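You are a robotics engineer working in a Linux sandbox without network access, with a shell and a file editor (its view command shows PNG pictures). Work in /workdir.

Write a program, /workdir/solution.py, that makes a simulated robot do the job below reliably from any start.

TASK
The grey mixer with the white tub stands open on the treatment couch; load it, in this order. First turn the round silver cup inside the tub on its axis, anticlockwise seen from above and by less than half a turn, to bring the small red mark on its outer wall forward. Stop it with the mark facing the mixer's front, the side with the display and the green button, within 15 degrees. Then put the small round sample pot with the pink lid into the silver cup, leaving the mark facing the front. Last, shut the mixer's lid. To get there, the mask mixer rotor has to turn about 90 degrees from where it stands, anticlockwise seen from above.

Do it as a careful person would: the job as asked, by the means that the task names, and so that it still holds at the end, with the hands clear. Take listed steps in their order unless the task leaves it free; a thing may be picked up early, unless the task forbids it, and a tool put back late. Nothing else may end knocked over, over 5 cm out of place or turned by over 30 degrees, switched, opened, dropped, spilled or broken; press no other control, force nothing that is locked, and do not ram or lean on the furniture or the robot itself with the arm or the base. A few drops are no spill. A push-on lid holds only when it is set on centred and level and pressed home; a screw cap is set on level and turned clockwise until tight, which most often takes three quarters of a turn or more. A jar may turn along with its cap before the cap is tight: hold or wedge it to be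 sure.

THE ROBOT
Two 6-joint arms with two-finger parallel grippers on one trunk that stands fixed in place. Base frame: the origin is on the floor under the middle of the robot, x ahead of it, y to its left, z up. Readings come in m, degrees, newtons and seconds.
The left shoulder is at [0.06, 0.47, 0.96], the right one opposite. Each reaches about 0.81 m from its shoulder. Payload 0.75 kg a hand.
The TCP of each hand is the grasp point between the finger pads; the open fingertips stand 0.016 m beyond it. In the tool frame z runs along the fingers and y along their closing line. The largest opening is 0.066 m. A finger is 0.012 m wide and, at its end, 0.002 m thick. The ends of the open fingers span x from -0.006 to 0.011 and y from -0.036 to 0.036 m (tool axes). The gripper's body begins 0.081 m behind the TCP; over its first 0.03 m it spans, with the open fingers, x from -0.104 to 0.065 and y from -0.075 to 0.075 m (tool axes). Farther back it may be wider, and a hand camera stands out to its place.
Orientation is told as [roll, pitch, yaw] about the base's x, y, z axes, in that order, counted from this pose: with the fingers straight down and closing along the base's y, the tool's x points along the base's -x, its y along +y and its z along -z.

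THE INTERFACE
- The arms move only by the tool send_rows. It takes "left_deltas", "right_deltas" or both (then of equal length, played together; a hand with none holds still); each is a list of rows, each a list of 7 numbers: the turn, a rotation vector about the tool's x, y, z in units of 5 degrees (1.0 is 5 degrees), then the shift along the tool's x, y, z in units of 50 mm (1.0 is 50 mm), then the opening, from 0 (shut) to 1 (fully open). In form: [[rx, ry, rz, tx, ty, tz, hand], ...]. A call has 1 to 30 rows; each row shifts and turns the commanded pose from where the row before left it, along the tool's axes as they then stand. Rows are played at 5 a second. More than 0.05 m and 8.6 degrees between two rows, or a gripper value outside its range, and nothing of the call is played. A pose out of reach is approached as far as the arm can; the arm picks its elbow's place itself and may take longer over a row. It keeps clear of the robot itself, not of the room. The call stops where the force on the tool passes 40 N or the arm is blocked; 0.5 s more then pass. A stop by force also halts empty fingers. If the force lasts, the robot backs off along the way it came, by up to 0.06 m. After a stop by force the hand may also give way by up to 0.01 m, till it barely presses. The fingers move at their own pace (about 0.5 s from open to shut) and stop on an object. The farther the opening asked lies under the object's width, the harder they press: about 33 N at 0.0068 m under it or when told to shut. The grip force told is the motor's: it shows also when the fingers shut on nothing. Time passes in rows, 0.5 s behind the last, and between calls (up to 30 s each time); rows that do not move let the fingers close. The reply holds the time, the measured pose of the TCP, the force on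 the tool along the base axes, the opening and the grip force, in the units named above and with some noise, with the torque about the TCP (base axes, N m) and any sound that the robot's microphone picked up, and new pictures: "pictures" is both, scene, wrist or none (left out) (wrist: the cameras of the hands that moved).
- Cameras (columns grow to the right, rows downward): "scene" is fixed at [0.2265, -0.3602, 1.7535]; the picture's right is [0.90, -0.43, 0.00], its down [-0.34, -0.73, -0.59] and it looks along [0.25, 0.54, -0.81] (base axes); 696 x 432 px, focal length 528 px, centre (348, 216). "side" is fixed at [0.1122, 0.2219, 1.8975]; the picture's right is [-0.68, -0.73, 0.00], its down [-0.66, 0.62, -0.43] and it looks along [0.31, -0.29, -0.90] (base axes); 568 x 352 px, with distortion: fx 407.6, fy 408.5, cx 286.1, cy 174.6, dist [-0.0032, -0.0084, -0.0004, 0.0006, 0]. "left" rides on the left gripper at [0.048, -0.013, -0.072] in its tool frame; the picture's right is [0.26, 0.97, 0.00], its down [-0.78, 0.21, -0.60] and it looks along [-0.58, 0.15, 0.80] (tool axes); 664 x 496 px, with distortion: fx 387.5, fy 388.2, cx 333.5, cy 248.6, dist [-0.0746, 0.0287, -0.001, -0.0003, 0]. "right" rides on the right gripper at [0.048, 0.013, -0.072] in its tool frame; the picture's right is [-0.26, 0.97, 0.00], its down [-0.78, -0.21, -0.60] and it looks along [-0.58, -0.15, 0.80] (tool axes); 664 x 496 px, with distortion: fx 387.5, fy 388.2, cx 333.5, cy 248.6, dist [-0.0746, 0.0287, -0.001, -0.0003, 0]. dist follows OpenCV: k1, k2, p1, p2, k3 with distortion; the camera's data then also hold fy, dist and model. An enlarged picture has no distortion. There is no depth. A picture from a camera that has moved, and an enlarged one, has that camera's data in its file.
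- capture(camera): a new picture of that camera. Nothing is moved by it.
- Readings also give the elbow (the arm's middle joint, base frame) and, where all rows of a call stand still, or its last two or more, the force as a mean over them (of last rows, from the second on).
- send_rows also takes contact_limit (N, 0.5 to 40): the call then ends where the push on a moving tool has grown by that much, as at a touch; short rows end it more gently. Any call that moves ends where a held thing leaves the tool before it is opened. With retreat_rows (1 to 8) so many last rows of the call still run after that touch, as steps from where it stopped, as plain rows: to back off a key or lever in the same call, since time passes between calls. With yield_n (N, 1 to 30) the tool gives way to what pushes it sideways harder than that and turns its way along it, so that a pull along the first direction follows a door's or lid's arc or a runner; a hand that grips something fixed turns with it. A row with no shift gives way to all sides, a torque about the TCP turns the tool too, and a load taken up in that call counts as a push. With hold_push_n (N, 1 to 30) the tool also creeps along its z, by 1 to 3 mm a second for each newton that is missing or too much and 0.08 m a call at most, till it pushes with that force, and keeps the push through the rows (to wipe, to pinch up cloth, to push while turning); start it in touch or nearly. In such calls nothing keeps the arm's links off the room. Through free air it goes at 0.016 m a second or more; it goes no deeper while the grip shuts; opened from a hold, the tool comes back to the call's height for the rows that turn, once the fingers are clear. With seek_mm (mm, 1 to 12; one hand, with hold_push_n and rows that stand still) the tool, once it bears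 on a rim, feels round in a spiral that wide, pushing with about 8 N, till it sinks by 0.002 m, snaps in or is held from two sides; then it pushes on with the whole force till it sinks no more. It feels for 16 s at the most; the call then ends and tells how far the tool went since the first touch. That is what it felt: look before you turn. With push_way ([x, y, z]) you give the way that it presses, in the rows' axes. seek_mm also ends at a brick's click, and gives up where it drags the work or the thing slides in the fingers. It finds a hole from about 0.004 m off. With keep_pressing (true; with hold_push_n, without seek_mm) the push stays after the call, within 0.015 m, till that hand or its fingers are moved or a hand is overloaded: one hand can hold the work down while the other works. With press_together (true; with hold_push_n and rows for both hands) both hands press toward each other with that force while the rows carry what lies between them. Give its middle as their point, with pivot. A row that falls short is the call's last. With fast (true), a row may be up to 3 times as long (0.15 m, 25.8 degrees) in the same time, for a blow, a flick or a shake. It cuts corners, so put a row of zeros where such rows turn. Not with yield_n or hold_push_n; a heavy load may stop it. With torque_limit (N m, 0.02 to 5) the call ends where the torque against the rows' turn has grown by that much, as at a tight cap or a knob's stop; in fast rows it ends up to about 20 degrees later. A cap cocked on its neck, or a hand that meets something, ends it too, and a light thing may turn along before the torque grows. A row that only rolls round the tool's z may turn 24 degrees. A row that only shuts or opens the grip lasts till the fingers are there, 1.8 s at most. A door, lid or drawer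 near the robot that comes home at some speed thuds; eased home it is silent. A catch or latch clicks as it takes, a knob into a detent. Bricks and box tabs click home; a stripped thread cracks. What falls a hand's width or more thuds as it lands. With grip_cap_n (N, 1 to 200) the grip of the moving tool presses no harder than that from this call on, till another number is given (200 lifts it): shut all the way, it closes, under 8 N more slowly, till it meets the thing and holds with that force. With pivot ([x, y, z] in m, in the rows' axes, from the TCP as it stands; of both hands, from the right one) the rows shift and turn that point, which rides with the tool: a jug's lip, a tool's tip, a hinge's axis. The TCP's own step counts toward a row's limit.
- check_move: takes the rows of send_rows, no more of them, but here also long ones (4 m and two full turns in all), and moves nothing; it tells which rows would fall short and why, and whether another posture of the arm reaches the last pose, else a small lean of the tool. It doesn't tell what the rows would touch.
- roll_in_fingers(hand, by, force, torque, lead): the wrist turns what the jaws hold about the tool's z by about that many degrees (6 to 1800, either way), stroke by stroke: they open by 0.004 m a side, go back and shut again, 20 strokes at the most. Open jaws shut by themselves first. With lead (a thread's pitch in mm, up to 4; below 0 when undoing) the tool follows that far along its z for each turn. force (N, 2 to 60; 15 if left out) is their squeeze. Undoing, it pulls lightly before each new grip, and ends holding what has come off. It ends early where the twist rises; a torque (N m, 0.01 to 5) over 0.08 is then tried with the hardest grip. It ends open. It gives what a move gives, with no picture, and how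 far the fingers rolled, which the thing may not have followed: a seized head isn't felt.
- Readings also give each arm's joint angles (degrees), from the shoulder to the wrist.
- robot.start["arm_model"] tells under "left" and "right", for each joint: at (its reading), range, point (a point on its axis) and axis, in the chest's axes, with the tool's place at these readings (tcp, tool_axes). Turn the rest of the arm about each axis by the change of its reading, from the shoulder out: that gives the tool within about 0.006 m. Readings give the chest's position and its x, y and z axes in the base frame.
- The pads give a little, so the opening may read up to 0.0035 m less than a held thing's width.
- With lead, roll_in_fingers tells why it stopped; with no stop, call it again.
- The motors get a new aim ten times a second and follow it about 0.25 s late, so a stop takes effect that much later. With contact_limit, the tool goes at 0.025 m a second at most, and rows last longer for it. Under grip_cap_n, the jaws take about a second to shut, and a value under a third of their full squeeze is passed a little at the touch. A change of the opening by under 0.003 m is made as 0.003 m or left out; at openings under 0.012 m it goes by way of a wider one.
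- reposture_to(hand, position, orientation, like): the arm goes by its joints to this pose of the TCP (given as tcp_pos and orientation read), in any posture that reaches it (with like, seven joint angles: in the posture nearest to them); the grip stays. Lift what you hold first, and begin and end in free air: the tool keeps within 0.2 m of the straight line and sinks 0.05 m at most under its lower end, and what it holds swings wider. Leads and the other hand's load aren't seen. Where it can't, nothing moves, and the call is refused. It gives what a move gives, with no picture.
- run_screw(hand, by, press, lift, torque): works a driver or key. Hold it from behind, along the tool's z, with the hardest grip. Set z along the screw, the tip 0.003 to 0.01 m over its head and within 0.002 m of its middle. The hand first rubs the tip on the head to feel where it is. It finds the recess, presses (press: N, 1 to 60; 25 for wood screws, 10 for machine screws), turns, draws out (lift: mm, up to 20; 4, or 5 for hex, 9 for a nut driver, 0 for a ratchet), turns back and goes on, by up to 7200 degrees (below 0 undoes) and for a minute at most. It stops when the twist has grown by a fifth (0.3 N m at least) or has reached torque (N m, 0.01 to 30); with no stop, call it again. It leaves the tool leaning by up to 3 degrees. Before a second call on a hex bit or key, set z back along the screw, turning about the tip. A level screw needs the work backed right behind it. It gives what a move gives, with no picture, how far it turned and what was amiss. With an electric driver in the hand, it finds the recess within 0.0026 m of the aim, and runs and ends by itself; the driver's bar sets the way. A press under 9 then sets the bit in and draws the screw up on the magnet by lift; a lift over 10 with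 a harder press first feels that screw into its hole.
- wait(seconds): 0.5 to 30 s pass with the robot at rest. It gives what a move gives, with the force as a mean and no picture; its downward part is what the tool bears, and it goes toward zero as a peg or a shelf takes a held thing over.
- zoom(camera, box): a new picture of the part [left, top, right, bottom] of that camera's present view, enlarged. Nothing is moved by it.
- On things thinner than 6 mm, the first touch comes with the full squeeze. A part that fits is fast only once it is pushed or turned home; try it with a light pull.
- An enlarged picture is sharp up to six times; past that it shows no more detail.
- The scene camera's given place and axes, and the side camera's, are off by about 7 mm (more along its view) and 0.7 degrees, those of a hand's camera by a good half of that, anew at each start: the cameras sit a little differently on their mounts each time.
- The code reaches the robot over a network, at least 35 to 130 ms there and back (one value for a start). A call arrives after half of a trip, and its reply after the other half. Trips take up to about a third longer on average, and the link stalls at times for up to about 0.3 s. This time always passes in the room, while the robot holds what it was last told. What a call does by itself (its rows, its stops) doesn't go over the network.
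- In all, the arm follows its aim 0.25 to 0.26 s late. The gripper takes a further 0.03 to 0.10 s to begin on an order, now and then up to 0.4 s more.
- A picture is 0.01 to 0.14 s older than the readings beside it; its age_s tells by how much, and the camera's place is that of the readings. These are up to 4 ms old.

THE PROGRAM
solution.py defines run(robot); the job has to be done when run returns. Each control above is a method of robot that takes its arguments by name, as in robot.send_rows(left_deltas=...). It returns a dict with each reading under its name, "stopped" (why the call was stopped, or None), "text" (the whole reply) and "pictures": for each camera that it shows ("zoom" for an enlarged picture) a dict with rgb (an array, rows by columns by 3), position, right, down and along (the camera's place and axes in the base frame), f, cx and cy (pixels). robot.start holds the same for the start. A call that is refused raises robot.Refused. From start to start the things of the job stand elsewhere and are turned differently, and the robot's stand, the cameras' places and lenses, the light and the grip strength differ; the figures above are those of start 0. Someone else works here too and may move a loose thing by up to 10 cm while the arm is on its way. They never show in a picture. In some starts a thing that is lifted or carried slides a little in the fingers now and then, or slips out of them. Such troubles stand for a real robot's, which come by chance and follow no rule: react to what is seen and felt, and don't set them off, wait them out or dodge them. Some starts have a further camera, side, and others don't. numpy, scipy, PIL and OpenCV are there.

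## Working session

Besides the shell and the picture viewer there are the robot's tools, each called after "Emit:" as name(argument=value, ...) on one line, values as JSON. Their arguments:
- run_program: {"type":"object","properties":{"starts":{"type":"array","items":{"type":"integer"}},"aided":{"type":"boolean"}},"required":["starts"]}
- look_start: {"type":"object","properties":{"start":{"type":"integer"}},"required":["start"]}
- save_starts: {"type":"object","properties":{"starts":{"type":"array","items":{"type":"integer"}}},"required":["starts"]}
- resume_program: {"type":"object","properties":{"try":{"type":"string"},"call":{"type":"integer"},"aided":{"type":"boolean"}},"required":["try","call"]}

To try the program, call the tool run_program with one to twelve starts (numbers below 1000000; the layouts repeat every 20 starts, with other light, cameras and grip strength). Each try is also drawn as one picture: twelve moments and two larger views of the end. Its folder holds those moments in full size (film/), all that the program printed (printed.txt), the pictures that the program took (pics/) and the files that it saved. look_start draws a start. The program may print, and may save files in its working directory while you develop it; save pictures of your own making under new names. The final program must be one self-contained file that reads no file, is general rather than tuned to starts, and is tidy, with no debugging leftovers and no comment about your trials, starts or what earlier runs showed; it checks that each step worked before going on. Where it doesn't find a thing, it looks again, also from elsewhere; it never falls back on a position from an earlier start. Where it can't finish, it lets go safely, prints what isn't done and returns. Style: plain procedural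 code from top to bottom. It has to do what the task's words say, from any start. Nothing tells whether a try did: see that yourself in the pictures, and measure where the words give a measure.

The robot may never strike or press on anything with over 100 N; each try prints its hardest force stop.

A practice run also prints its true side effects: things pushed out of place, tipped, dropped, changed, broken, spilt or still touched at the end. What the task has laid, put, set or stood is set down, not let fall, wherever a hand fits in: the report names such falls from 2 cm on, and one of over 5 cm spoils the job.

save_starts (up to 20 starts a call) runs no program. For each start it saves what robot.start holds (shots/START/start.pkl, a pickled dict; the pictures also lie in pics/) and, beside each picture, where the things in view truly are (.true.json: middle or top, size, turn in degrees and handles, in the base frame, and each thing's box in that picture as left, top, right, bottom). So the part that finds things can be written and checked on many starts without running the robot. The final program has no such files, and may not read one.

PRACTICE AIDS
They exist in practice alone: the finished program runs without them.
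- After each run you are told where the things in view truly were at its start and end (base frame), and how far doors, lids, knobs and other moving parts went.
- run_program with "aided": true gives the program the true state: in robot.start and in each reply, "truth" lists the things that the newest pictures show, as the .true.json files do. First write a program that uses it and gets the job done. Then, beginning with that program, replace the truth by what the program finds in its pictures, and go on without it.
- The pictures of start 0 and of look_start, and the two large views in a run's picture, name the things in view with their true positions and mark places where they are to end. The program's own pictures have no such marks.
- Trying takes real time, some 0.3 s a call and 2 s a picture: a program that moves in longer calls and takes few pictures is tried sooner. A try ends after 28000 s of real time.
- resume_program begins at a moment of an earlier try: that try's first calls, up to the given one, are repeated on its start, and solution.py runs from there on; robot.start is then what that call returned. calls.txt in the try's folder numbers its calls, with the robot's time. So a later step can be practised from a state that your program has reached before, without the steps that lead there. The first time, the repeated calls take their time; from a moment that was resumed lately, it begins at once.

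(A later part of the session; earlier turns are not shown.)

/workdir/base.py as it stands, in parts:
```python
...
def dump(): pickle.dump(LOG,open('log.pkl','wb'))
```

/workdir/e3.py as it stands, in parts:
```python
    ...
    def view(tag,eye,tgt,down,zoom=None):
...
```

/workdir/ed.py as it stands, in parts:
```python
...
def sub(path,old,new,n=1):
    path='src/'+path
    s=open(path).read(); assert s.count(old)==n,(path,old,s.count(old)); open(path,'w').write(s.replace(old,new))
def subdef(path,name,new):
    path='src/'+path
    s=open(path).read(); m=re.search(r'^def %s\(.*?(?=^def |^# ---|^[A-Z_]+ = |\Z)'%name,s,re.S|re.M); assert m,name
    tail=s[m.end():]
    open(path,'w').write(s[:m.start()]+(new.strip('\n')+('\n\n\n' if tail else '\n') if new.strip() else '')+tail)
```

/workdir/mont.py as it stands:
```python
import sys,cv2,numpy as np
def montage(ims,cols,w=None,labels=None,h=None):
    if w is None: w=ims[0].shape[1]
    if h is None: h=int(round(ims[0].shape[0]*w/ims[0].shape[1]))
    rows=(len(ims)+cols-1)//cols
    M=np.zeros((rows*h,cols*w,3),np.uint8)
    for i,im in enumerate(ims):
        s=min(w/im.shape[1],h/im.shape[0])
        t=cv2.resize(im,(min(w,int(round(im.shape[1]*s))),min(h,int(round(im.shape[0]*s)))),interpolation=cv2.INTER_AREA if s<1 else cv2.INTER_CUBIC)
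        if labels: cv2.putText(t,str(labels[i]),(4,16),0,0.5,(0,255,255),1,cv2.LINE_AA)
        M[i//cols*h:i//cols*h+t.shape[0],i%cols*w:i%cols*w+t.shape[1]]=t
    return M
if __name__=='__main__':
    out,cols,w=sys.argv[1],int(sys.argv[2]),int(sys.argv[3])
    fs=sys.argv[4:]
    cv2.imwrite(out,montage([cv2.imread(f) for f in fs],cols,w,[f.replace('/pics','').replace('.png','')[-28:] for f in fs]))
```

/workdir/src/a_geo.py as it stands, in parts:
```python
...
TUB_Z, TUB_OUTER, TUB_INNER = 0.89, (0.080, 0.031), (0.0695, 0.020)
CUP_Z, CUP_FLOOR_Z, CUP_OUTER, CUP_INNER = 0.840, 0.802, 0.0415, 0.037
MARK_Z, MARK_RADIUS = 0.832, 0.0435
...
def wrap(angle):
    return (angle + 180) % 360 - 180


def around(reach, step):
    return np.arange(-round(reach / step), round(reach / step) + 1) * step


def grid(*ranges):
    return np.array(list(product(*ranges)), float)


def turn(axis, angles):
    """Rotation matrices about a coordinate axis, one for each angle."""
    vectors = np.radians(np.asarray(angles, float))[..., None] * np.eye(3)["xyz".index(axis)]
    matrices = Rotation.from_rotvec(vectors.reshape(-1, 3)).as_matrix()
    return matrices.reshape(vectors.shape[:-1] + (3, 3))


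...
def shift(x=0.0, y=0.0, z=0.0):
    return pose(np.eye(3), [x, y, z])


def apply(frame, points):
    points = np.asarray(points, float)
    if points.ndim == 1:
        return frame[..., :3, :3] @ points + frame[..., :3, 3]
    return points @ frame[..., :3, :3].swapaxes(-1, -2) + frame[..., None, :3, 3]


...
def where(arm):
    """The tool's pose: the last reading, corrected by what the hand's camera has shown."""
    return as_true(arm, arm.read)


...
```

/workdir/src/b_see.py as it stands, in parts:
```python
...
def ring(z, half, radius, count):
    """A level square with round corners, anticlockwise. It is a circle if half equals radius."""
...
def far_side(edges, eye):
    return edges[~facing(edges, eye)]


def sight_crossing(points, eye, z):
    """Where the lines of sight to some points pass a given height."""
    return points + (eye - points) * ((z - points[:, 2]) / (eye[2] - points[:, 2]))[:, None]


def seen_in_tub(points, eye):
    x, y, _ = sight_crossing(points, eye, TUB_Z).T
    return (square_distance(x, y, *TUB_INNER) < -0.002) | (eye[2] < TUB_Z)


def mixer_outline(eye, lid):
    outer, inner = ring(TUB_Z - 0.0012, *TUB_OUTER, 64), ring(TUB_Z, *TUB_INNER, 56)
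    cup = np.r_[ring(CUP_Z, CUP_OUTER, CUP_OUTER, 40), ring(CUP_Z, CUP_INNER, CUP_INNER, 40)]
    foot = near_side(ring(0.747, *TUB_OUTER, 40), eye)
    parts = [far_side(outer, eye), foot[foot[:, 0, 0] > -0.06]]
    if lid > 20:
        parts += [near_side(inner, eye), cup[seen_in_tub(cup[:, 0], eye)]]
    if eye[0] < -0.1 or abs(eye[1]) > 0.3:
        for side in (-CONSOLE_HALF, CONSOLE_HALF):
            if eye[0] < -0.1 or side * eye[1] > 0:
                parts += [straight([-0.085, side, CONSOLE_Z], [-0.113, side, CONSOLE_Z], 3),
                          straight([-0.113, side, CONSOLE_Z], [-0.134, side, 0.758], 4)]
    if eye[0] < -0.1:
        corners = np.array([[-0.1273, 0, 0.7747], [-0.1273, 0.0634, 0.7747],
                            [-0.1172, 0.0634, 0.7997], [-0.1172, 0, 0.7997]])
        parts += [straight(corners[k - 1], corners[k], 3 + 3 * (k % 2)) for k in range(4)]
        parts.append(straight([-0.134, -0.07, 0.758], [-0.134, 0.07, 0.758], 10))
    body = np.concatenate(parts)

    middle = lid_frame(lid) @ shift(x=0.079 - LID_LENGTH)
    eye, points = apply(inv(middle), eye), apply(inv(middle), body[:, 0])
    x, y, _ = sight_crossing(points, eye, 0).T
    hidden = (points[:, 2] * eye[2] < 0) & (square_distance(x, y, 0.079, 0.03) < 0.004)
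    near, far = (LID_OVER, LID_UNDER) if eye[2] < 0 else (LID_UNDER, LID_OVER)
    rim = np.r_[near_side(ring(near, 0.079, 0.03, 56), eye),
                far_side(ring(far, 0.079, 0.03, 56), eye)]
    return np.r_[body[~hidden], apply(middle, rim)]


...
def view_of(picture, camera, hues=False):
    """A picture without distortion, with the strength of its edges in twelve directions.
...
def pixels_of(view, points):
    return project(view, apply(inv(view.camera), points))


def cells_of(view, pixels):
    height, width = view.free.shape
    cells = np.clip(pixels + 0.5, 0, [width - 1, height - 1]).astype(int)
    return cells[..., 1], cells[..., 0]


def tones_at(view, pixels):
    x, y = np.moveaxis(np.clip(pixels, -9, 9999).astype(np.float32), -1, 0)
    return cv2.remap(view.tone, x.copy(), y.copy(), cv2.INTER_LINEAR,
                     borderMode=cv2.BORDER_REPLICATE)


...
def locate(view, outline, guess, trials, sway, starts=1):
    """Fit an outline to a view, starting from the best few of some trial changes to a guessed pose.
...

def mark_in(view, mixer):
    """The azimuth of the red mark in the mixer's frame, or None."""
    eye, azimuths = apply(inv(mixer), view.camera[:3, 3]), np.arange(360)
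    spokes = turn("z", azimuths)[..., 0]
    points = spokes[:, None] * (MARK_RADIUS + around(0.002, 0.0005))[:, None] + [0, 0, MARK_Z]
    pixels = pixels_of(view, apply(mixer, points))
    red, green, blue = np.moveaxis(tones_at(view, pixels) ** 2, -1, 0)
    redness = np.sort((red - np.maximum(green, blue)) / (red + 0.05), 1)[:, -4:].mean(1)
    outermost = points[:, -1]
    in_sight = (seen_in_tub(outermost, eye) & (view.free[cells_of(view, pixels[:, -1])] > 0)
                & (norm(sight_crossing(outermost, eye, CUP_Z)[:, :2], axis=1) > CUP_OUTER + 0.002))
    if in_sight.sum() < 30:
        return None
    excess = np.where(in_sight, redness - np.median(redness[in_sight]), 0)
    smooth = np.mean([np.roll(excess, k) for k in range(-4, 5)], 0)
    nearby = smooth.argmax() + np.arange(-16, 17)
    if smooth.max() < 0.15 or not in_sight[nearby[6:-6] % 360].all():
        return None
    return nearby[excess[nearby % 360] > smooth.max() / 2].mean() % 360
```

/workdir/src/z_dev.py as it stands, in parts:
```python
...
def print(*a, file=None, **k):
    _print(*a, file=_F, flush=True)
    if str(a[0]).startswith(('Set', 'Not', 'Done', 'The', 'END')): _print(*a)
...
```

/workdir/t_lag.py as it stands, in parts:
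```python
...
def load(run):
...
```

```bash
cd /workdir && cat > t_mk3.py <<'E'
import pickle,sys,glob,numpy as np,time
exec(open('src/a_geo.py').read()); exec(open('src/b_see.py').read())
from mont import montage
M=pickle.load(open('marks.pkl','rb'))
def cup_outline(eye):
    cup = np.r_[ring(CUP_Z, CUP_OUTER, CUP_OUTER, 40), ring(CUP_Z, CUP_INNER, CUP_INNER, 40)]
    return cup[seen_in_tub(cup[:, 0], eye)]
def cup_outline2(eye):
    cup = np.r_[far_side(ring(CUP_Z, CUP_OUTER, CUP_OUTER, 40),eye), ring(CUP_Z, CUP_INNER, CUP_INNER, 40)]
    return cup[seen_in_tub(cup[:, 0], eye)]
ims=[];lab=[]
for b in M:
    v=view_of(b['rgb'],b['camera']); v.free=b['free']
    res=[]
    for out in (cup_outline,cup_outline2):
      for dx in ([0,0],[.003,-.002]):
        g=shift(*dx)@b['mixer']
        f=locate(v,out,g,grid([0],around(.006,.0005),around(.006,.0005),[0]),(.01,.01,.004,.002))
        d=(inv(b['mixer'])@f.pose)
        res.append((np.round(d[:3,3]*1000,1).tolist(),round(f.share,2)))
        if out is cup_outline and dx[0]==0: f0=f
    print(b['run'],b['n'],b['true'] and round(b['true']),b['result'] and round(b['result']),mark_in(v,f0.pose) and round(mark_in(v,f0.pose)),res)
E
OMP_NUM_THREADS=1 python t_mk3.py > v/mk3.txt; awk 'NR%3==0' v/mk3.txt | cut -c1-190; grep 021_start132 v/mk3.txt | cut -c1-190
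```

```text
006_start2 72 174 174 174 [([-0.8, 0.2, 1.3], np.float64(0.84)), ([-0.8, 0.2, 1.3], np.float64(0.84)), ([-0.8, 0.2, 1.3], np.float64(0.85)), ([-0.8, 0.2, 1.3], np.float64(0.85))]
007_start1 6 90 90 90 [([0.0, 1.2, 1.8], np.float64(0.85)), ([0.0, 1.2, 1.8], np.float64(0.85)), ([0.0, 1.1, 1.7], np.float64(0.87)), ([0.0, 1.1, 1.7], np.float64(0.87))]
007_start1 24 90 90 90 [([0.2, 1.5, 1.9], np.float64(0.87)), ([0.2, 1.5, 1.8], np.float64(0.87)), ([0.2, 1.5, 1.8], np.float64(0.89)), ([0.2, 1.5, 1.8], np.float64(0.89))]
007_start10 6 90 90 90 [([-0.3, 0.3, 2.5], np.float64(0.9)), ([-0.3, 0.3, 2.5], np.float64(0.9)), ([-0.3, 0.2, 2.5], np.float64(0.91)), ([-0.3, 0.2, 2.5], np.float64(0.91))]
007_start9 58 190 190 190 [([0.2, -0.3, 1.6], np.float64(0.88)), ([0.2, -0.3, 1.6], np.float64(0.88)), ([0.2, -0.3, 1.6], np.float64(0.9)), ([0.2, -0.3, 1.6], np.float64(0.9))]
007_start9 154 186 186 186 [([-0.5, -0.2, 1.2], np.float64(0.84)), ([-0.5, -0.2, 1.1], np.float64(0.84)), ([-0.4, -0.2, 1.1], np.float64(0.85)), ([-0.4, -0.2, 1.1], np.float64(0.85))]
009_start0 150 176 176 176 [([-0.3, -0.1, 1.2], np.float64(0.86)), ([-0.3, -0.1, 1.2], np.float64(0.86)), ([-0.3, -0.1, 1.2], np.float64(0.9)), ([-0.3, -0.1, 1.2], np.float64(0.9))]
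009_start1 79 182 181 182 [([-1.3, 0.7, 1.6], np.float64(0.88)), ([-1.3, 0.7, 1.6], np.float64(0.88)), ([-1.3, 0.7, 1.6], np.float64(0.88)), ([-1.3, 0.7, 1.5], np.float64(0.88))]
009_start10 30 181 180 181 [([-2.2, 0.2, -0.7], np.float64(0.85)), ([-2.2, 0.2, -0.7], np.float64(0.85)), ([-2.2, 0.2, -0.7], np.float64(0.88)), ([-2.2, 0.2, -0.7], np.float64(0.88))]
009_start5 51 185 184 184 [([-0.8, 0.7, 1.0], np.float64(0.81)), ([-0.8, 0.7, 1.0], np.float64(0.81)), ([-0.8, 0.7, 1.0], np.float64(0.84)), ([-0.8, 0.7, 1.0], np.float64(0.84))]
009_start9 64 179 179 179 [([-0.0, -0.1, 1.4], np.float64(0.85)), ([-0.0, -0.1, 1.4], np.float64(0.85)), ([0.0, -0.1, 1.3], np.float64(0.88)), ([0.0, -0.1, 1.3], np.float64(0.88))]
010_start11 34 179 179 178 [([0.0, -0.4, 1.4], np.float64(0.82)), ([0.0, -0.4, 1.4], np.float64(0.82)), ([0.1, -0.4, 1.3], np.float64(0.84)), ([0.1, -0.4, 1.3], np.float64(0.84))]
010_start13 29 93 94 94 [([-0.9, -0.2, 1.6], np.float64(0.81)), ([-0.9, -0.2, 1.6], np.float64(0.81)), ([-0.9, -0.2, 1.6], np.float64(0.82)), ([-0.9, -0.2, 1.5], np.float64(0.82))]
010_start19 5 90 90 90 [([-0.1, 0.0, 2.3], np.float64(0.83)), ([-0.1, 0.0, 2.3], np.float64(0.83)), ([-0.1, 0.0, 2.3], np.float64(0.86)), ([-0.1, 0.0, 2.3], np.float64(0.86))]
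010_start3 5 90 90 90 [([-0.5, 0.3, 3.6], np.float64(0.84)), ([-0.5, 0.3, 3.6], np.float64(0.84)), ([-0.5, 0.3, 3.5], np.float64(0.85)), ([-0.5, 0.3, 3.5], np.float64(0.84))]
010_start4 5 90 91 90 [([-0.8, 0.1, 2.3], np.float64(0.89)), ([-0.8, 0.1, 2.3], np.float64(0.89)), ([-0.8, 0.1, 2.3], np.float64(0.91)), ([-0.8, 0.1, 2.3], np.float64(0.91))]
010_start5 5 90 91 91 [([-0.7, -0.1, 2.4], np.float64(0.74)), ([-0.7, -0.1, 2.4], np.float64(0.74)), ([-0.7, -0.1, 2.3], np.float64(0.78)), ([-0.7, -0.1, 2.3], np.float64(0.78))]
010_start6 37 180 180 179 [([-0.9, -0.6, 1.0], np.float64(0.79)), ([-0.8, -0.6, 1.0], np.float64(0.79)), ([-0.8, -0.6, 0.9], np.float64(0.82)), ([-0.8, -0.6, 0.9], np.float64(0.82))]
010_start7 35 179 180 178 [([-1.1, -1.3, 0.7], np.float64(0.77)), ([-1.1, -1.3, 0.7], np.float64(0.77)), ([-1.1, -1.4, 0.6], np.float64(0.79)), ([-1.1, -1.4, 0.6], np.float64(0.79))]
011_start12 60 187 186 187 [([-0.6, 0.5, 0.8], np.float64(0.87)), ([-0.6, 0.5, 0.8], np.float64(0.87)), ([-0.6, 0.5, 0.8], np.float64(0.9)), ([-0.5, 0.5, 0.8], np.float64(0.9))]
011_start14 5 90 90 90 [([-0.6, 0.3, 2.6], np.float64(0.75)), ([-0.6, 0.3, 2.6], np.float64(0.75)), ([-0.6, 0.3, 2.6], np.float64(0.76)), ([-0.6, 0.3, 2.6], np.float64(0.76))]
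011_start2 5 90 90 90 [([0.1, 0.8, 3.0], np.float64(0.88)), ([0.1, 0.8, 3.0], np.float64(0.88)), ([0.1, 0.8, 3.0], np.float64(0.9)), ([0.1, 0.8, 3.0], np.float64(0.9))]
011_start5 5 90 90 90 [([-0.7, -0.3, 2.2], np.float64(0.75)), ([-0.7, -0.3, 2.2], np.float64(0.75)), ([-0.6, -0.3, 2.1], np.float64(0.78)), ([-0.6, -0.3, 2.1], np.float64(0.79))]
011_start5 110 181 180 180 [([0.0, 0.2, 1.5], np.float64(0.85)), ([0.0, 0.2, 1.5], np.float64(0.85)), ([0.0, 0.2, 1.5], np.float64(0.88)), ([0.0, 0.2, 1.5], np.float64(0.88))]
014_start1001 105 189 188 188 [([-0.8, 0.3, 1.1], np.float64(0.81)), ([-0.7, 0.3, 1.1], np.float64(0.81)), ([-0.7, 0.2, 1.0], np.float64(0.82)), ([-0.7, 0.2, 1.0], np.float64(0.82))]
014_start1005 133 183 182 182 [([-0.3, 0.1, 1.4], np.float64(0.88)), ([-0.3, 0.1, 1.4], np.float64(0.88)), ([-0.3, 0.1, 1.4], np.float64(0.88)), ([-0.3, 0.1, 1.4], np.float64(0.88))]
014_start1019 69 180 180 180 [([-0.7, 0.2, 1.0], np.float64(0.78)), ([-0.7, 0.2, 1.0], np.float64(0.78)), ([-0.7, 0.2, 1.0], np.float64(0.8)), ([-0.7, 0.2, 0.9], np.float64(0.81))]
014_start15 108 179 179 179 [([-0.5, 0.2, 1.3], np.float64(0.85)), ([-0.5, 0.2, 1.3], np.float64(0.85)), ([-0.5, 0.2, 1.3], np.float64(0.87)), ([-0.5, 0.2, 1.2], np.float64(0.87))]
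014_start16 101 180 179 180 [([-0.7, 0.3, 1.1], np.float64(0.85)), ([-0.7, 0.3, 1.1], np.float64(0.85)), ([-0.6, 0.2, 1.1], np.float64(0.87)), ([-0.6, 0.2, 1.1], np.float64(0.86))]
014_start17 90 184 184 183 [([-0.1, -1.2, 1.1], np.float64(0.81)), ([-0.1, -1.2, 1.1], np.float64(0.81)), ([-0.1, -1.2, 1.1], np.float64(0.81)), ([-0.1, -1.2, 1.1], np.float64(0.81))]
014_start18 102 183 182 183 [([0.1, 0.2, 1.5], np.float64(0.87)), ([0.1, 0.2, 1.5], np.float64(0.87)), ([0.2, 0.2, 1.5], np.float64(0.88)), ([0.2, 0.2, 1.5], np.float64(0.88))]
014_start8 74 176 176 176 [([-0.3, -0.1, 1.4], np.float64(0.87)), ([-0.3, -0.1, 1.3], np.float64(0.87)), ([-0.3, -0.1, 1.3], np.float64(0.89)), ([-0.3, -0.1, 1.3], np.float64(0.89))]
015_start100 100 None 179 179 [([-0.6, 0.1, 0.7], np.float64(0.84)), ([-0.6, 0.1, 0.7], np.float64(0.83)), ([-0.6, 0.1, 0.7], np.float64(0.85)), ([-0.6, 0.1, 0.7], np.float64(0.85))]
015_start102 30 None 180 180 [([-0.5, -0.2, 1.0], np.float64(0.83)), ([-0.5, -0.2, 1.0], np.float64(0.83)), ([-0.5, -0.2, 0.9], np.float64(0.85)), ([-0.5, -0.2, 0.9], np.float64(0.85))]
015_start103 30 None 178 178 [([-0.5, -0.2, 0.9], np.float64(0.84)), ([-0.4, -0.2, 0.9], np.float64(0.84)), ([-0.4, -0.2, 0.8], np.float64(0.87)), ([-0.4, -0.2, 0.8], np.float64(0.87))]
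015_start104 34 None 178 178 [([-0.3, 0.0, 1.3], np.float64(0.81)), ([-0.3, 0.0, 1.2], np.float64(0.81)), ([-0.3, 0.0, 1.2], np.float64(0.82)), ([-0.3, 0.0, 1.2], np.float64(0.82))]
015_start105 9 None 92 91 [([-0.6, -0.1, 1.1], np.float64(0.84)), ([-0.6, -0.1, 1.1], np.float64(0.84)), ([-0.5, -0.1, 1.0], np.float64(0.89)), ([-0.5, -0.1, 1.0], np.float64(0.89))]
015_start105 109 None 180 181 [([-0.2, 0.2, 1.3], np.float64(0.86)), ([-0.2, 0.2, 1.3], np.float64(0.86)), ([-0.2, 0.1, 1.3], np.float64(0.87)), ([-0.2, 0.1, 1.3], np.float64(0.87))]
015_start106 312 None 178 178 [([-0.6, 0.2, 0.9], np.float64(0.84)), ([-0.6, 0.2, 0.8], np.float64(0.84)), ([-0.6, 0.2, 0.8], np.float64(0.86)), ([-0.6, 0.2, 0.8], np.float64(0.86))]
015_start107 142 None 176 176 [([-0.8, 0.3, 1.3], np.float64(0.82)), ([-0.8, 0.3, 1.3], np.float64(0.82)), ([-0.8, 0.3, 1.3], np.float64(0.84)), ([-0.8, 0.3, 1.3], np.float64(0.84))]
015_start108 110 None 175 175 [([-0.7, 0.3, 1.3], np.float64(0.86)), ([-0.7, 0.3, 1.2], np.float64(0.86)), ([-0.7, 0.3, 1.2], np.float64(0.85)), ([-0.7, 0.3, 1.2], np.float64(0.85))]
015_start109 112 None 174 174 [([-0.5, -0.1, 1.0], np.float64(0.87)), ([-0.5, -0.1, 1.0], np.float64(0.87)), ([-0.5, -0.1, 1.0], np.float64(0.88)), ([-0.5, -0.1, 1.0], np.float64(0.88))]
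020_start101 73 181 180 180 [([-0.9, 0.3, 3.5], np.float64(0.84)), ([-0.9, 0.3, 3.5], np.float64(0.84)), ([-0.8, 0.3, 3.5], np.float64(0.86)), ([-0.8, 0.2, 3.5], np.float64(0.86))]
020_start106 36 177 177 176 [([-0.7, -0.5, 0.7], np.float64(0.75)), ([-0.7, -0.5, 0.7], np.float64(0.75)), ([-0.6, -0.5, 0.6], np.float64(0.79)), ([-0.6, -0.5, 0.6], np.float64(0.79))]
020_start110 27 180 178 180 [([-0.5, 1.6, -0.4], np.float64(0.86)), ([-0.5, 1.6, -0.4], np.float64(0.86)), ([-0.5, 1.6, -0.4], np.float64(0.87)), ([-0.5, 1.6, -0.4], np.float64(0.87))]
020_start112 34 119 120 119 [([-0.7, -0.8, 1.6], np.float64(0.83)), ([-0.7, -0.8, 1.6], np.float64(0.83)), ([-0.7, -0.8, 1.5], np.float64(0.86)), ([-0.7, -0.8, 1.5], np.float64(0.86))]
020_start112 95 185 184 184 [([-1.0, 0.6, 0.4], np.float64(0.85)), ([-1.0, 0.6, 0.4], np.float64(0.85)), ([-1.0, 0.6, 0.4], np.float64(0.85)), ([-0.9, 0.6, 0.4], np.float64(0.85))]
020_start113 39 188 187 188 [([-1.1, 0.2, 1.2], np.float64(0.87)), ([-1.1, 0.2, 1.1], np.float64(0.87)), ([-1.1, 0.2, 1.2], np.float64(0.9)), ([-1.1, 0.2, 1.1], np.float64(0.9))]
020_start117 5 90 90 90 [([-0.6, -0.2, 2.0], np.float64(0.79)), ([-0.6, -0.2, 2.0], np.float64(0.79)), ([-0.6, -0.2, 2.0], np.float64(0.82)), ([-0.6, -0.2, 2.0], np.float64(0.82))]
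020_start117 88 180 181 180 [([-0.5, -1.3, 0.5], np.float64(0.87)), ([-0.5, -1.3, 0.5], np.float64(0.87)), ([-0.5, -1.3, 0.5], np.float64(0.88)), ([-0.5, -1.3, 0.5], np.float64(0.88))]
020_start121 78 172 172 172 [([-0.7, 0.3, 1.1], np.float64(0.83)), ([-0.7, 0.3, 1.1], np.float64(0.83)), ([-0.7, 0.3, 1.1], np.float64(0.82)), ([-0.7, 0.3, 1.1], np.float64(0.82))]
020_start125 46 102 104 104 [([-0.4, -0.5, 0.5], np.float64(0.86)), ([-0.4, -0.5, 0.5], np.float64(0.86)), ([-0.4, -0.5, 0.5], np.float64(0.87)), ([-0.4, -0.5, 0.5], np.float64(0.87))]
020_start125 138 184 178 178 [([0.0, 0.3, 1.4], np.float64(0.84)), ([0.0, 0.3, 1.4], np.float64(0.84)), ([0.1, 0.3, 1.4], np.float64(0.88)), ([0.1, 0.3, 1.4], np.float64(0.88))]
020_start129 70 180 180 180 [([-0.3, 0.2, 0.9], np.float64(0.87)), ([-0.3, 0.2, 0.9], np.float64(0.87)), ([-0.3, 0.2, 0.9], np.float64(0.87)), ([-0.3, 0.2, 0.9], np.float64(0.88))]
020_start141 40 176 176 176 [([-0.7, 0.3, 1.1], np.float64(0.84)), ([-0.7, 0.3, 1.1], np.float64(0.84)), ([-0.7, 0.3, 1.1], np.float64(0.84)), ([-0.7, 0.3, 1.1], np.float64(0.84))]
021_start132 35 29 None None [([-1.2, 0.5, 0.3], np.float64(0.79)), ([-1.1, 0.5, 0.3], np.float64(0.79)), ([-1.2, 0.5, 0.4], np.float64(0.81)), ([-1.2, 0.5, 0.3], np.float64(0.81))]
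021_start132 44 29 None None [([-0.4, -0.5, 2.3], np.float64(0.79)), ([-0.4, -0.5, 2.3], np.float64(0.79)), ([-0.3, -0.6, 2.2], np.float64(0.8)), ([-0.3, -0.6, 2.2], np.float64(0.8))]
021_start132 75 77 236 78 [([-0.4, -2.8, 2.7], np.float64(0.79)), ([-0.4, -2.8, 2.7], np.float64(0.79)), ([-0.4, -2.8, 2.6], np.float64(0.8)), ([-0.4, -2.8, 2.6], np.float64(0.8))]
021_start132 107 21 None None [([-1.5, 0.6, 0.1], np.float64(0.76)), ([-1.5, 0.6, 0.1], np.float64(0.76)), ([-1.5, 0.6, 0.1], np.float64(0.8)), ([-1.5, 0.6, 0.1], np.float64(0.8))]
021_start132 116 21 20 20 [([-0.8, -0.2, 2.0], np.float64(0.92)), ([-0.8, -0.2, 2.0], np.float64(0.92)), ([-0.8, -0.2, 2.0], np.float64(0.92)), ([-0.8, -0.2, 2.0], np.float64(0.92))]
021_start132 205 178 177 178 [([-2.1, 0.8, -0.7], np.float64(0.77)), ([-2.1, 0.8, -0.8], np.float64(0.77)), ([-2.1, 0.8, -0.7], np.float64(0.78)), ([-2.1, 0.8, -0.8], np.float64(0.77))]
021_start133 32 178 178 178 [([-1.6, 0.1, 0.4], np.float64(0.86)), ([-1.6, 0.1, 0.4], np.float64(0.86)), ([-1.6, 0.1, 0.4], np.float64(0.89)), ([-1.6, 0.1, 0.4], np.float64(0.89))]
021_start145 40 184 182 184 [([-1.2, 0.8, 0.1], np.float64(0.86)), ([-1.2, 0.8, 0.1], np.float64(0.86)), ([-1.2, 0.8, 0.1], np.float64(0.89)), ([-1.1, 0.8, 0.1], np.float64(0.89))]
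021_start149 54 178 178 178 [([-0.3, 0.0, 1.3], np.float64(0.85)), ([-0.3, 0.0, 1.3], np.float64(0.85)), ([-0.2, 0.0, 1.3], np.float64(0.86)), ([-0.2, 0.0, 1.3], np.float64(0.87))]
021_start161 43 182 182 182 [([-0.9, 0.2, 1.1], np.float64(0.86)), ([-0.9, 0.2, 1.1], np.float64(0.86)), ([-0.9, 0.2, 1.0], np.float64(0.87)), ([-0.9, 0.2, 1.0], np.float64(0.87))]
021_start169 49 178 178 178 [([0.2, -0.3, 1.7], np.float64(0.88)), ([0.2, -0.4, 1.7], np.float64(0.88)), ([0.2, -0.4, 1.6], np.float64(0.88)), ([0.2, -0.4, 1.6], np.float64(0.88))]
021_start132 6 90 242 90 [([-1.3, -3.8, 1.9], np.float64(0.77)), ([-1.3, -3.8, 1.9], np.float64(0.77)), ([-1.3, -3.9, 1.8], np.float64(0.81)), ([-1.3, -3.9, 1.8], np.float64(0.81))]
021_start132 35 29 None None [([-1.2, 0.5, 0.3], np.float64(0.79)), ([-1.1, 0.5, 0.3], np.float64(0.79)), ([-1.2, 0.5, 0.4], np.float64(0.81)), ([-1.2, 0.5, 0.3], np.float64(0.81))]
021_start132 38 29 None None [([-0.4, -1.1, 2.1], np.float64(0.77)), ([-0.3, -1.1, 2.1], np.float64(0.77)), ([-0.3, -1.2, 2.0], np.float64(0.79)), ([-0.3, -1.2, 2.0], np.float64(0.79))]
021_start132 41 29 None None [([0.8, -0.2, 2.3], np.float64(0.78)), ([0.8, -0.2, 2.3], np.float64(0.78)), ([0.7, -0.2, 2.3], np.float64(0.8)), ([0.8, -0.2, 2.3], np.float64(0.8))]
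021_start132 44 29 None None [([-0.4, -0.5, 2.3], np.float64(0.79)), ([-0.4, -0.5, 2.3], np.float64(0.79)), ([-0.3, -0.6, 2.2], np.float64(0.8)), ([-0.3, -0.6, 2.2], np.float64(0.8))]
021_start132 47 29 None None [([-1.0, 1.2, 1.7], np.float64(0.91)), ([-1.0, 1.2, 1.7], np.float64(0.91)), ([-1.0, 1.2, 1.7], np.float64(0.93)), ([-1.0, 1.2, 1.7], np.float64(0.93))]
021_start132 50 29 28 29 [([-0.0, -0.9, 2.2], np.float64(0.91)), ([-0.0, -0.9, 2.2], np.float64(0.91)), ([-0.0, -0.9, 2.2], np.float64(0.91)), ([-0.0, -0.9, 2.2], np.float64(0.91))]
021_start132 75 77 236 78 [([-0.4, -2.8, 2.7], np.float64(0.79)), ([-0.4, -2.8, 2.7], np.float64(0.79)), ([-0.4, -2.8, 2.6], np.float64(0.8)), ([-0.4, -2.8, 2.6], np.float64(0.8))]
021_start132 101 21 None None [([-1.3, 0.7, -0.1], np.float64(0.79)), ([-1.2, 0.7, -0.1], np.float64(0.79)), ([-1.3, 0.7, -0.1], np.float64(0.81)), ([-1.3, 0.7, -0.1], np.float64(0.81))]
021_start132 104 21 None None [([-0.6, -0.6, 1.5], np.float64(0.79)), ([-0.6, -0.6, 1.5], np.float64(0.79)), ([-0.6, -0.6, 1.5], np.float64(0.81)), ([-0.6, -0.6, 1.5], np.float64(0.81))]
021_start132 107 21 None None [([-1.5, 0.6, 0.1], np.float64(0.76)), ([-1.5, 0.6, 0.1], np.float64(0.76)), ([-1.5, 0.6, 0.1], np.float64(0.8)), ([-1.5, 0.6, 0.1], np.float64(0.8))]
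021_start132 110 21 None None [([0.0, -2.0, 1.0], np.float64(0.76)), ([0.0, -2.0, 1.0], np.float64(0.76)), ([0.1, -2.1, 0.8], np.float64(0.77)), ([0.1, -2.1, 0.8], np.float64(0.77))]
021_start132 113 21 None None [([-0.8, 0.7, 1.4], np.float64(0.91)), ([-0.8, 0.7, 1.4], np.float64(0.91)), ([-0.8, 0.7, 1.5], np.float64(0.93)), ([-0.8, 0.7, 1.5], np.float64(0.93))]
021_start132 116 21 20 20 [([-0.8, -0.2, 2.0], np.float64(0.92)), ([-0.8, -0.2, 2.0], np.float64(0.92)), ([-0.8, -0.2, 2.0], np.float64(0.92)), ([-0.8, -0.2, 2.0], np.float64(0.92))]
021_start132 142 73 74 74 [([-0.6, -0.6, 3.1], np.float64(0.81)), ([-0.6, -0.6, 3.1], np.float64(0.81)), ([-0.5, -0.6, 3.0], np.float64(0.83)), ([-0.5, -0.6, 3.0], np.float64(0.83))]
021_start132 188 187 187 187 [([-1.7, -0.2, -0.4], np.float64(0.8)), ([-1.7, -0.2, -0.4], np.float64(0.8)), ([-1.7, -0.2, -0.4], np.float64(0.81)), ([-1.7, -0.2, -0.4], np.float64(0.81))]
021_start132 205 178 177 178 [([-2.1, 0.8, -0.7], np.float64(0.77)), ([-2.1, 0.8, -0.8], np.float64(0.77)), ([-2.1, 0.8, -0.7], np.float64(0.78)), ([-2.1, 0.8, -0.8], np.float64(0.77))]
021_start132 241 178 178 178 [([-0.7, -0.2, 1.4], np.float64(0.82)), ([-0.7, -0.2, 1.4], np.float64(0.82)), ([-0.7, -0.2, 1.4], np.float64(0.83)), ([-0.7, -0.2, 1.4], np.float64(0.83))]
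```

```bash
cd /workdir && cat > t_mk4.py <<'E'
import pickle,sys,glob,numpy as np,time
exec(open('src/a_geo.py').read()); exec(open('src/b_see.py').read())
M=pickle.load(open('marks.pkl','rb'))
def cup_outline(eye):
    cup = np.r_[ring(CUP_Z, CUP_OUTER, CUP_OUTER, 40), ring(CUP_Z, CUP_INNER, CUP_INNER, 40)]
    return cup[seen_in_tub(cup[:, 0], eye)]
def prof(view,mixer):
    eye, azimuths = apply(inv(mixer), view.camera[:3, 3]), np.arange(360)
    spokes = turn("z", azimuths)[..., 0]
    points = spokes[:, None] * (MARK_RADIUS + around(0.002, 0.0005))[:, None] + [0, 0, MARK_Z]
    pixels = pixels_of(view, apply(mixer, points))
    red, green, blue = np.moveaxis(tones_at(view, pixels) ** 2, -1, 0)
    redness = np.sort((red - np.maximum(green, blue)) / (red + 0.05), 1)[:, -4:].mean(1)
    outermost = points[:, -1]
    in_sight = (seen_in_tub(outermost, eye) & (view.free[cells_of(view, pixels[:, -1])] > 0)
                & (norm(sight_crossing(outermost, eye, CUP_Z)[:, :2], axis=1) > CUP_OUTER + 0.002))
    return redness,in_sight
P=[]
for b in M:
    v=view_of(b['rgb'],b['camera']); v.free=b['free']
    f=locate(v,cup_outline,b['mixer'],grid([0],around(.006,.001),around(.006,.001),[0]),(.01,.01,.004,.002))
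    r,s=prof(v,f.pose); t=b['true'] if b['true'] is not None else b['result']
    P.append((b['run'],b['n'],t,r,s,f.share,mark_in(v,f.pose)))
pickle.dump(P,open('profs.pkl','wb'))
E
OMP_NUM_THREADS=1 python t_mk4.py; cat > t_mk5.py <<'E'
import pickle,numpy as np
P=pickle.load(open('profs.pkl','rb'))
rows=[]
for run,n,t,r,s,sh,res in P:
    if t is None or s.sum()<30: print('skip',run,n,t,s.sum()); continue
    ex=np.where(s,r-np.median(r[s]),0)
    sm=np.mean([np.roll(ex,k) for k in range(-4,5)],0)
    fl=sm-np.maximum(np.roll(sm,15),np.roll(sm,-15))
    d=abs((np.arange(360)-t+180)%360-180)
    vis=s[d<=10].all()
    rows.append((run,n,round(t),vis,sm[d<8].max(),sm[d>25].max(),fl[d<8].max(),fl[d>25].max(),sh,res))
v=[x for x in rows if x[3]]
print(len(rows),len(v))
for k,name in ((4,'sm true'),(6,'flank true')): print(name,np.round(np.percentile([x[k] for x in v],[0,2,10,50]),3))
for k,name in ((5,'sm false'),(7,'flank false')): print(name,np.round(np.percentile([x[k] for x in rows],[50,90,98,100]),3))
print('share',np.percentile([x[8] for x in rows],[0,2,10,50]))
for x in sorted(v,key=lambda x:x[6])[:6]: print(x)
for x in sorted(rows,key=lambda x:-x[5])[:6]: print(x)
e=[((x[9]-x[2]+180)%360-180,x[0],x[1]) for x in rows if x[9] is not None]; print(sorted(e)[:3],sorted(e)[-3:])
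print([x[:4] for x in rows if x[9] is None])
E
python t_mk5.py | sed 's/np.float[0-9]*//g'
```

```text
skip 015_start105 6 None 215
198 188
sm true [0.249 0.26  0.295 0.328]
flank true [0.127 0.237 0.278 0.327]
sm false [0.043 0.064 0.146 0.184]
flank false [0.031 0.053 0.067 0.075]
share [0.74074488 0.75681549 0.77960836 0.84072103]
('020_start125', 103, 184, np.True_, (0.31264725), (0.15630579), (0.12734273), (0.016989905), (0.8611666933197706), (179.5))
('020_start125', 138, 184, np.True_, (0.29966044), (0.14529088), (0.13680282), (0.01112536), (0.8424495378056231), (178.0))
('020_start125', 46, 102, np.True_, (0.30539843), (0.18437354), (0.2016812), (0.06977848), (0.8614713651867995), (104.5))
('021_start161', 72, 184, np.True_, (0.313565), (0.043490764), (0.22745761), (0.012231135), (0.8715956287896762), (183.5))
('021_start132', 50, 29, np.True_, (0.24877432), (0.04450131), (0.24095096), (0.030900389), (0.9091014447149106), (29.0))
('010_start3', 81, 178, np.True_, (0.25694433), (0.059838995), (0.24456333), (0.06803244), (0.8002425617293305), (178.5))
('020_start125', 46, 102, np.True_, (0.30539843), (0.18437354), (0.2016812), (0.06977848), (0.8614713651867995), (104.5))
('020_start125', 27, 98, np.True_, (0.30244353), (0.18362562), (0.25737464), (0.075136565), (0.8597650444125703), (100.0))
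('020_start125', 88, 205, np.True_, (0.32062557), (0.17363808), (0.32635137), (0.06684116), (0.8622325177773993), (203.5))
('020_start125', 103, 184, np.True_, (0.31264725), (0.15630579), (0.12734273), (0.016989905), (0.8611666933197706), (179.5))
('020_start125', 138, 184, np.True_, (0.29966044), (0.14529088), (0.13680282), (0.01112536), (0.8424495378056231), (178.0))
('020_start125', 6, 90, np.True_, (0.28900144), (0.12383323), (0.29998428), (0.040269695), (0.8802560950142274), (91.5))
[((-6.0), '020_start125', 138), ((-4.5), '020_start125', 103), ((-1.5), '015_start104', 5)] [((2.0), '020_start125', 27), ((2.5), '014_start1005', 5), ((2.5), '020_start125', 46)]
[('021_start132', 35, 29, np.False_), ('021_start132', 38, 29, np.False_), ('021_start132', 41, 29, np.False_), ('021_start132', 44, 29, np.False_), ('021_start132', 47, 29, np.False_), ('021_start132', 101, 21, np.False_), ('021_start132', 104, 21, np.False_), ('021_start132', 107, 21, np.False_), ('021_start132', 110, 21, np.False_), ('021_start132', 113, 21, np.False_)]
```

```bash
cd /workdir && r=runs/020_start125; python mont.py v/m125.png 3 620 $r/o027_mark.jpg $r/o046_mark.jpg $r/o088_mark.jpg $r/o103_mark.jpg $r/o138_mark.jpg runs/015_start105/o006_mark.jpg
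```

```text
(no output)
```

View /workdir/v/m125.png

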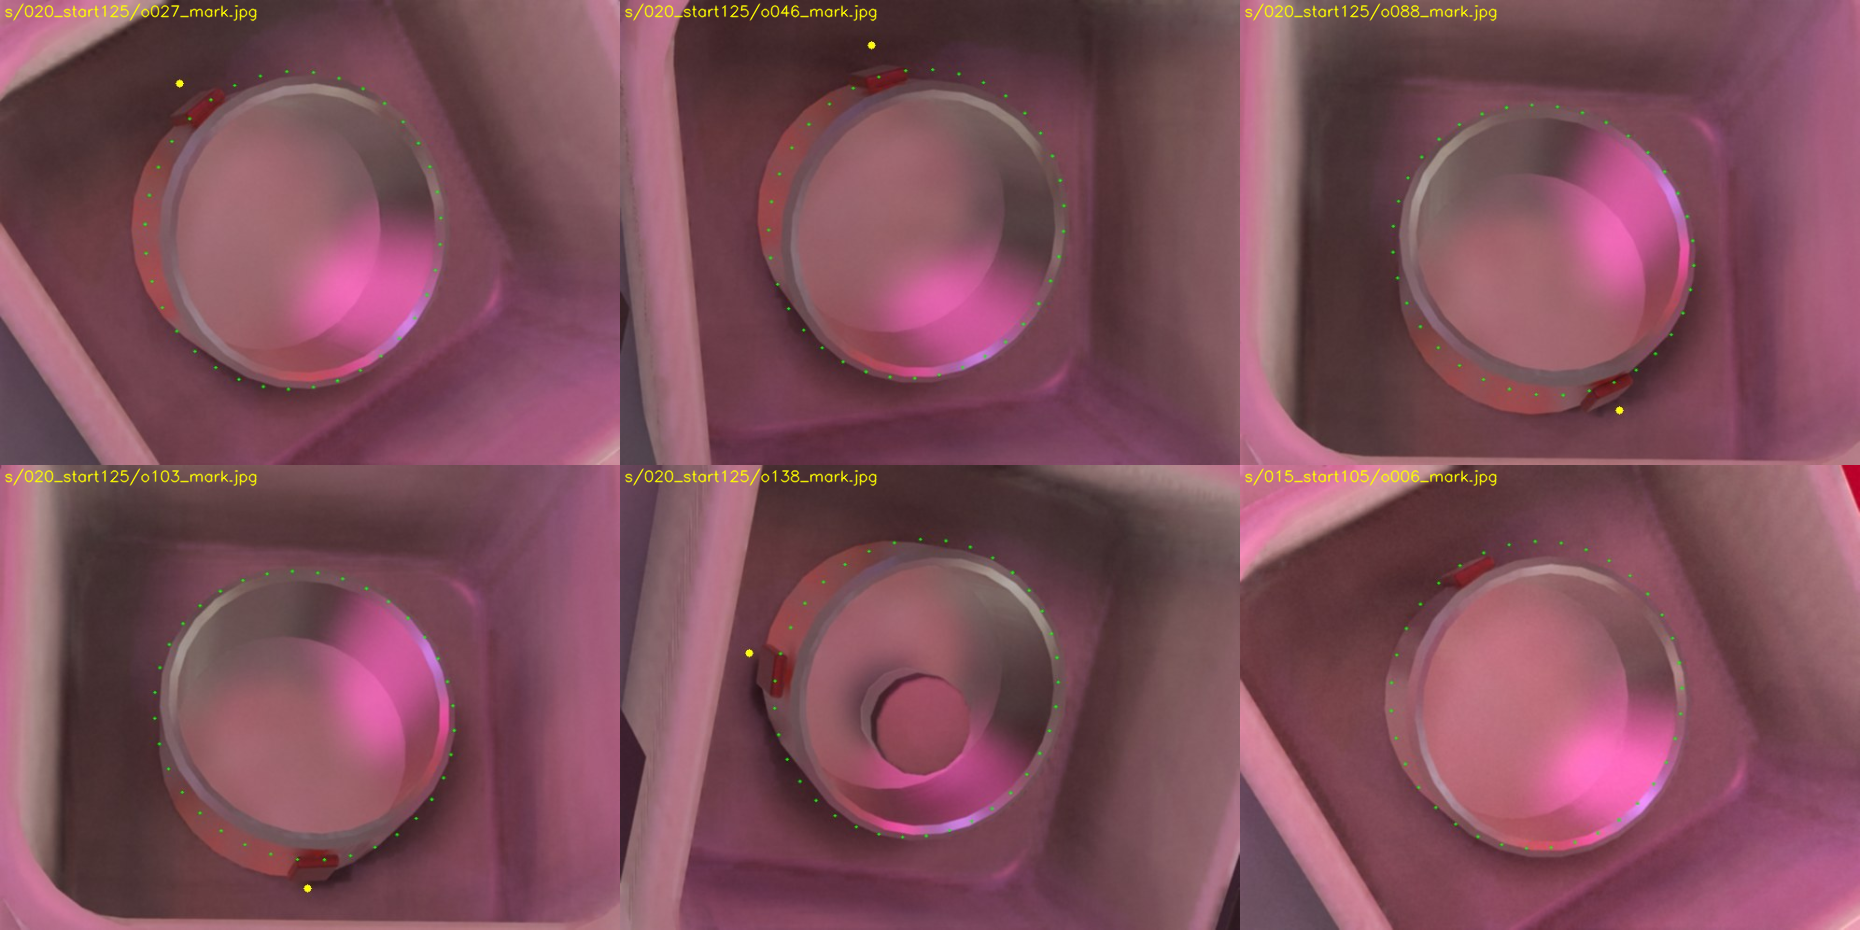

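```bash
cd /workdir && cat > e10.py <<'E'
from ed import *
sub('b_see.py','''def mixer_outline(eye, lid):
    outer, inner = ring(TUB_Z - 0.0012, *TUB_OUTER, 64), ring(TUB_Z, *TUB_INNER, 56)
    cup = np.r_[ring(CUP_Z, CUP_OUTER, CUP_OUTER, 40), ring(CUP_Z, CUP_INNER, CUP_INNER, 40)]
''','''def cup_outline(eye):
    rim = np.r_[ring(CUP_Z, CUP_OUTER, CUP_OUTER, 40), ring(CUP_Z, CUP_INNER, CUP_INNER, 40)]
    return rim[seen_in_tub(rim[:, 0], eye)]


def mixer_outline(eye, lid):
    outer, inner = ring(TUB_Z - 0.0012, *TUB_OUTER, 64), ring(TUB_Z, *TUB_INNER, 56)
''')
sub('b_see.py','cup[seen_in_tub(cup[:, 0], eye)]]','cup_outline(eye)]')
subdef('b_see.py','mark_in','''def mark_in(view, mixer):
    """The azimuth of the red mark in the mixer's frame, or None.

    The mark is a narrow patch, redder than the cup's wall on both sides; a red sheen is broad.
    """
    trials = grid([0], around(0.006, 0.001), around(0.006, 0.001), [0])
    cup = locate(view, cup_outline, mixer, trials, (0.01, 0.01, 0.004, 0.002))
    eye, spokes = apply(inv(cup.pose), view.camera[:3, 3]), turn("z", np.arange(360))[..., 0]
    points = spokes[:, None] * (MARK_RADIUS + around(0.002, 0.0005))[:, None] + [0, 0, MARK_Z]
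    pixels = pixels_of(view, apply(cup.pose, points))
    red, green, blue = np.moveaxis(np.log(tones_at(view, pixels) ** 2 + 0.03), -1, 0)
    redness = np.sort(red - np.maximum(green, blue), 1)[:, -4:].mean(1)
    outermost = points[:, -1]
    in_sight = (seen_in_tub(outermost, eye) & (view.free[cells_of(view, pixels[:, -1])] > 0)
                & (norm(sight_crossing(outermost, eye, CUP_Z)[:, :2], axis=1) > CUP_OUTER + 0.002))
    if cup.share < 0.45 or in_sight.sum() < 30:
        return None
    redness[~in_sight] = np.median(redness[in_sight])
    smooth = np.mean([np.roll(redness, k) for k in range(-4, 5)], 0)
    contrast = smooth - np.maximum(np.roll(smooth, 15), np.roll(smooth, -15))
    peak = contrast.argmax()
    nearby = peak + np.arange(-10, 11)
    if contrast[peak] < 0.18 or not in_sight[nearby % 360].all():
        return None
    return nearby[redness[nearby % 360] > smooth[peak] - contrast[peak] / 2].mean() % 360
''')
E
python e10.py && cat > t_mk6.py <<'E'
import pickle,sys,glob,numpy as np,time
src=open('src/b_see.py').read().replace("    peak = contrast.argmax()\n","    peak = contrast.argmax(); DBG.update(c=contrast,s=in_sight)\n")
DBG={}
exec(open('src/a_geo.py').read()); exec(src)
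M=pickle.load(open('marks.pkl','rb'))
rng=np.random.default_rng(0); rows=[]
for b in M:
    v=view_of(b['rgb'],b['camera']); v.free=b['free']
    t=b['true'] if b['true'] is not None else b['result']
    if t is None: t=90
    res=mark_in(v,shift(*rng.uniform(-.002,.002,3))@b['mixer'])
    d=abs(wrap(np.arange(360)-t)); c=DBG['c']
    rows.append((b['run'],b['n'],round(t),bool(DBG['s'][d<=10].all()),round(float(c[d<8].max()),3),round(float(c[d>12].max()),3),None if res is None else round(float(wrap(res-t)),1),b['true'] is not None))
v=[x for x in rows if x[3]]
print(len(rows),len(v))
print('true',np.percentile([x[4] for x in v],[0,2,10,50]));print('false',np.percentile([x[5] for x in rows],[50,90,98,100]))
for x in sorted(v,key=lambda x:x[4])[:5]: print(x)
for x in sorted(rows,key=lambda x:-x[5])[:5]: print(x)
e=sorted((x[6],x[0],x[1]) for x in rows if x[6] is not None and x[7]); print(e[:3],e[-3:],np.std([x[0] for x in e]))
print([x[:4] for x in rows if x[6] is None])
E
OMP_NUM_THREADS=1 python t_mk6.py
```

```text
199 189
true [0.409  0.531  0.6768 0.774 ]
false [0.055   0.0932  0.11724 0.162  ]
('020_start125', 103, 184, True, 0.409, 0.024, -0.6, True)
('020_start125', 138, 184, True, 0.432, 0.03, -0.6, True)
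('010_start3', 81, 178, True, 0.48, 0.112, 0.0, True)
('021_start132', 50, 29, True, 0.512, 0.053, -0.1, True)
('021_start132', 116, 21, True, 0.537, 0.05, -0.1, True)
('020_start125', 27, 98, True, 0.647, 0.162, 2.3, True)
('020_start125', 46, 102, True, 0.566, 0.153, 0.7, True)
('020_start125', 88, 205, True, 0.83, 0.143, -2.3, True)
('021_start149', 6, 90, True, 0.893, 0.123, 0.0, True)
('014_start18', 5, 90, True, 0.792, 0.117, 0.5, True)
[(-2.3, '020_start125', 88), (-0.9, '009_start0', 150), (-0.9, '010_start6', 37)] [(1.0, '021_start132', 6), (1.0, '021_start145', 5), (2.3, '020_start125', 27)] 0.5436218376276242
[('021_start132', 35, 29, False), ('021_start132', 38, 29, False), ('021_start132', 41, 29, False), ('021_start132', 44, 29, False), ('021_start132', 47, 29, False), ('021_start132', 101, 21, False), ('021_start132', 104, 21, False), ('021_start132', 107, 21, False), ('021_start132', 110, 21, False), ('021_start132', 113, 21, False)]
```

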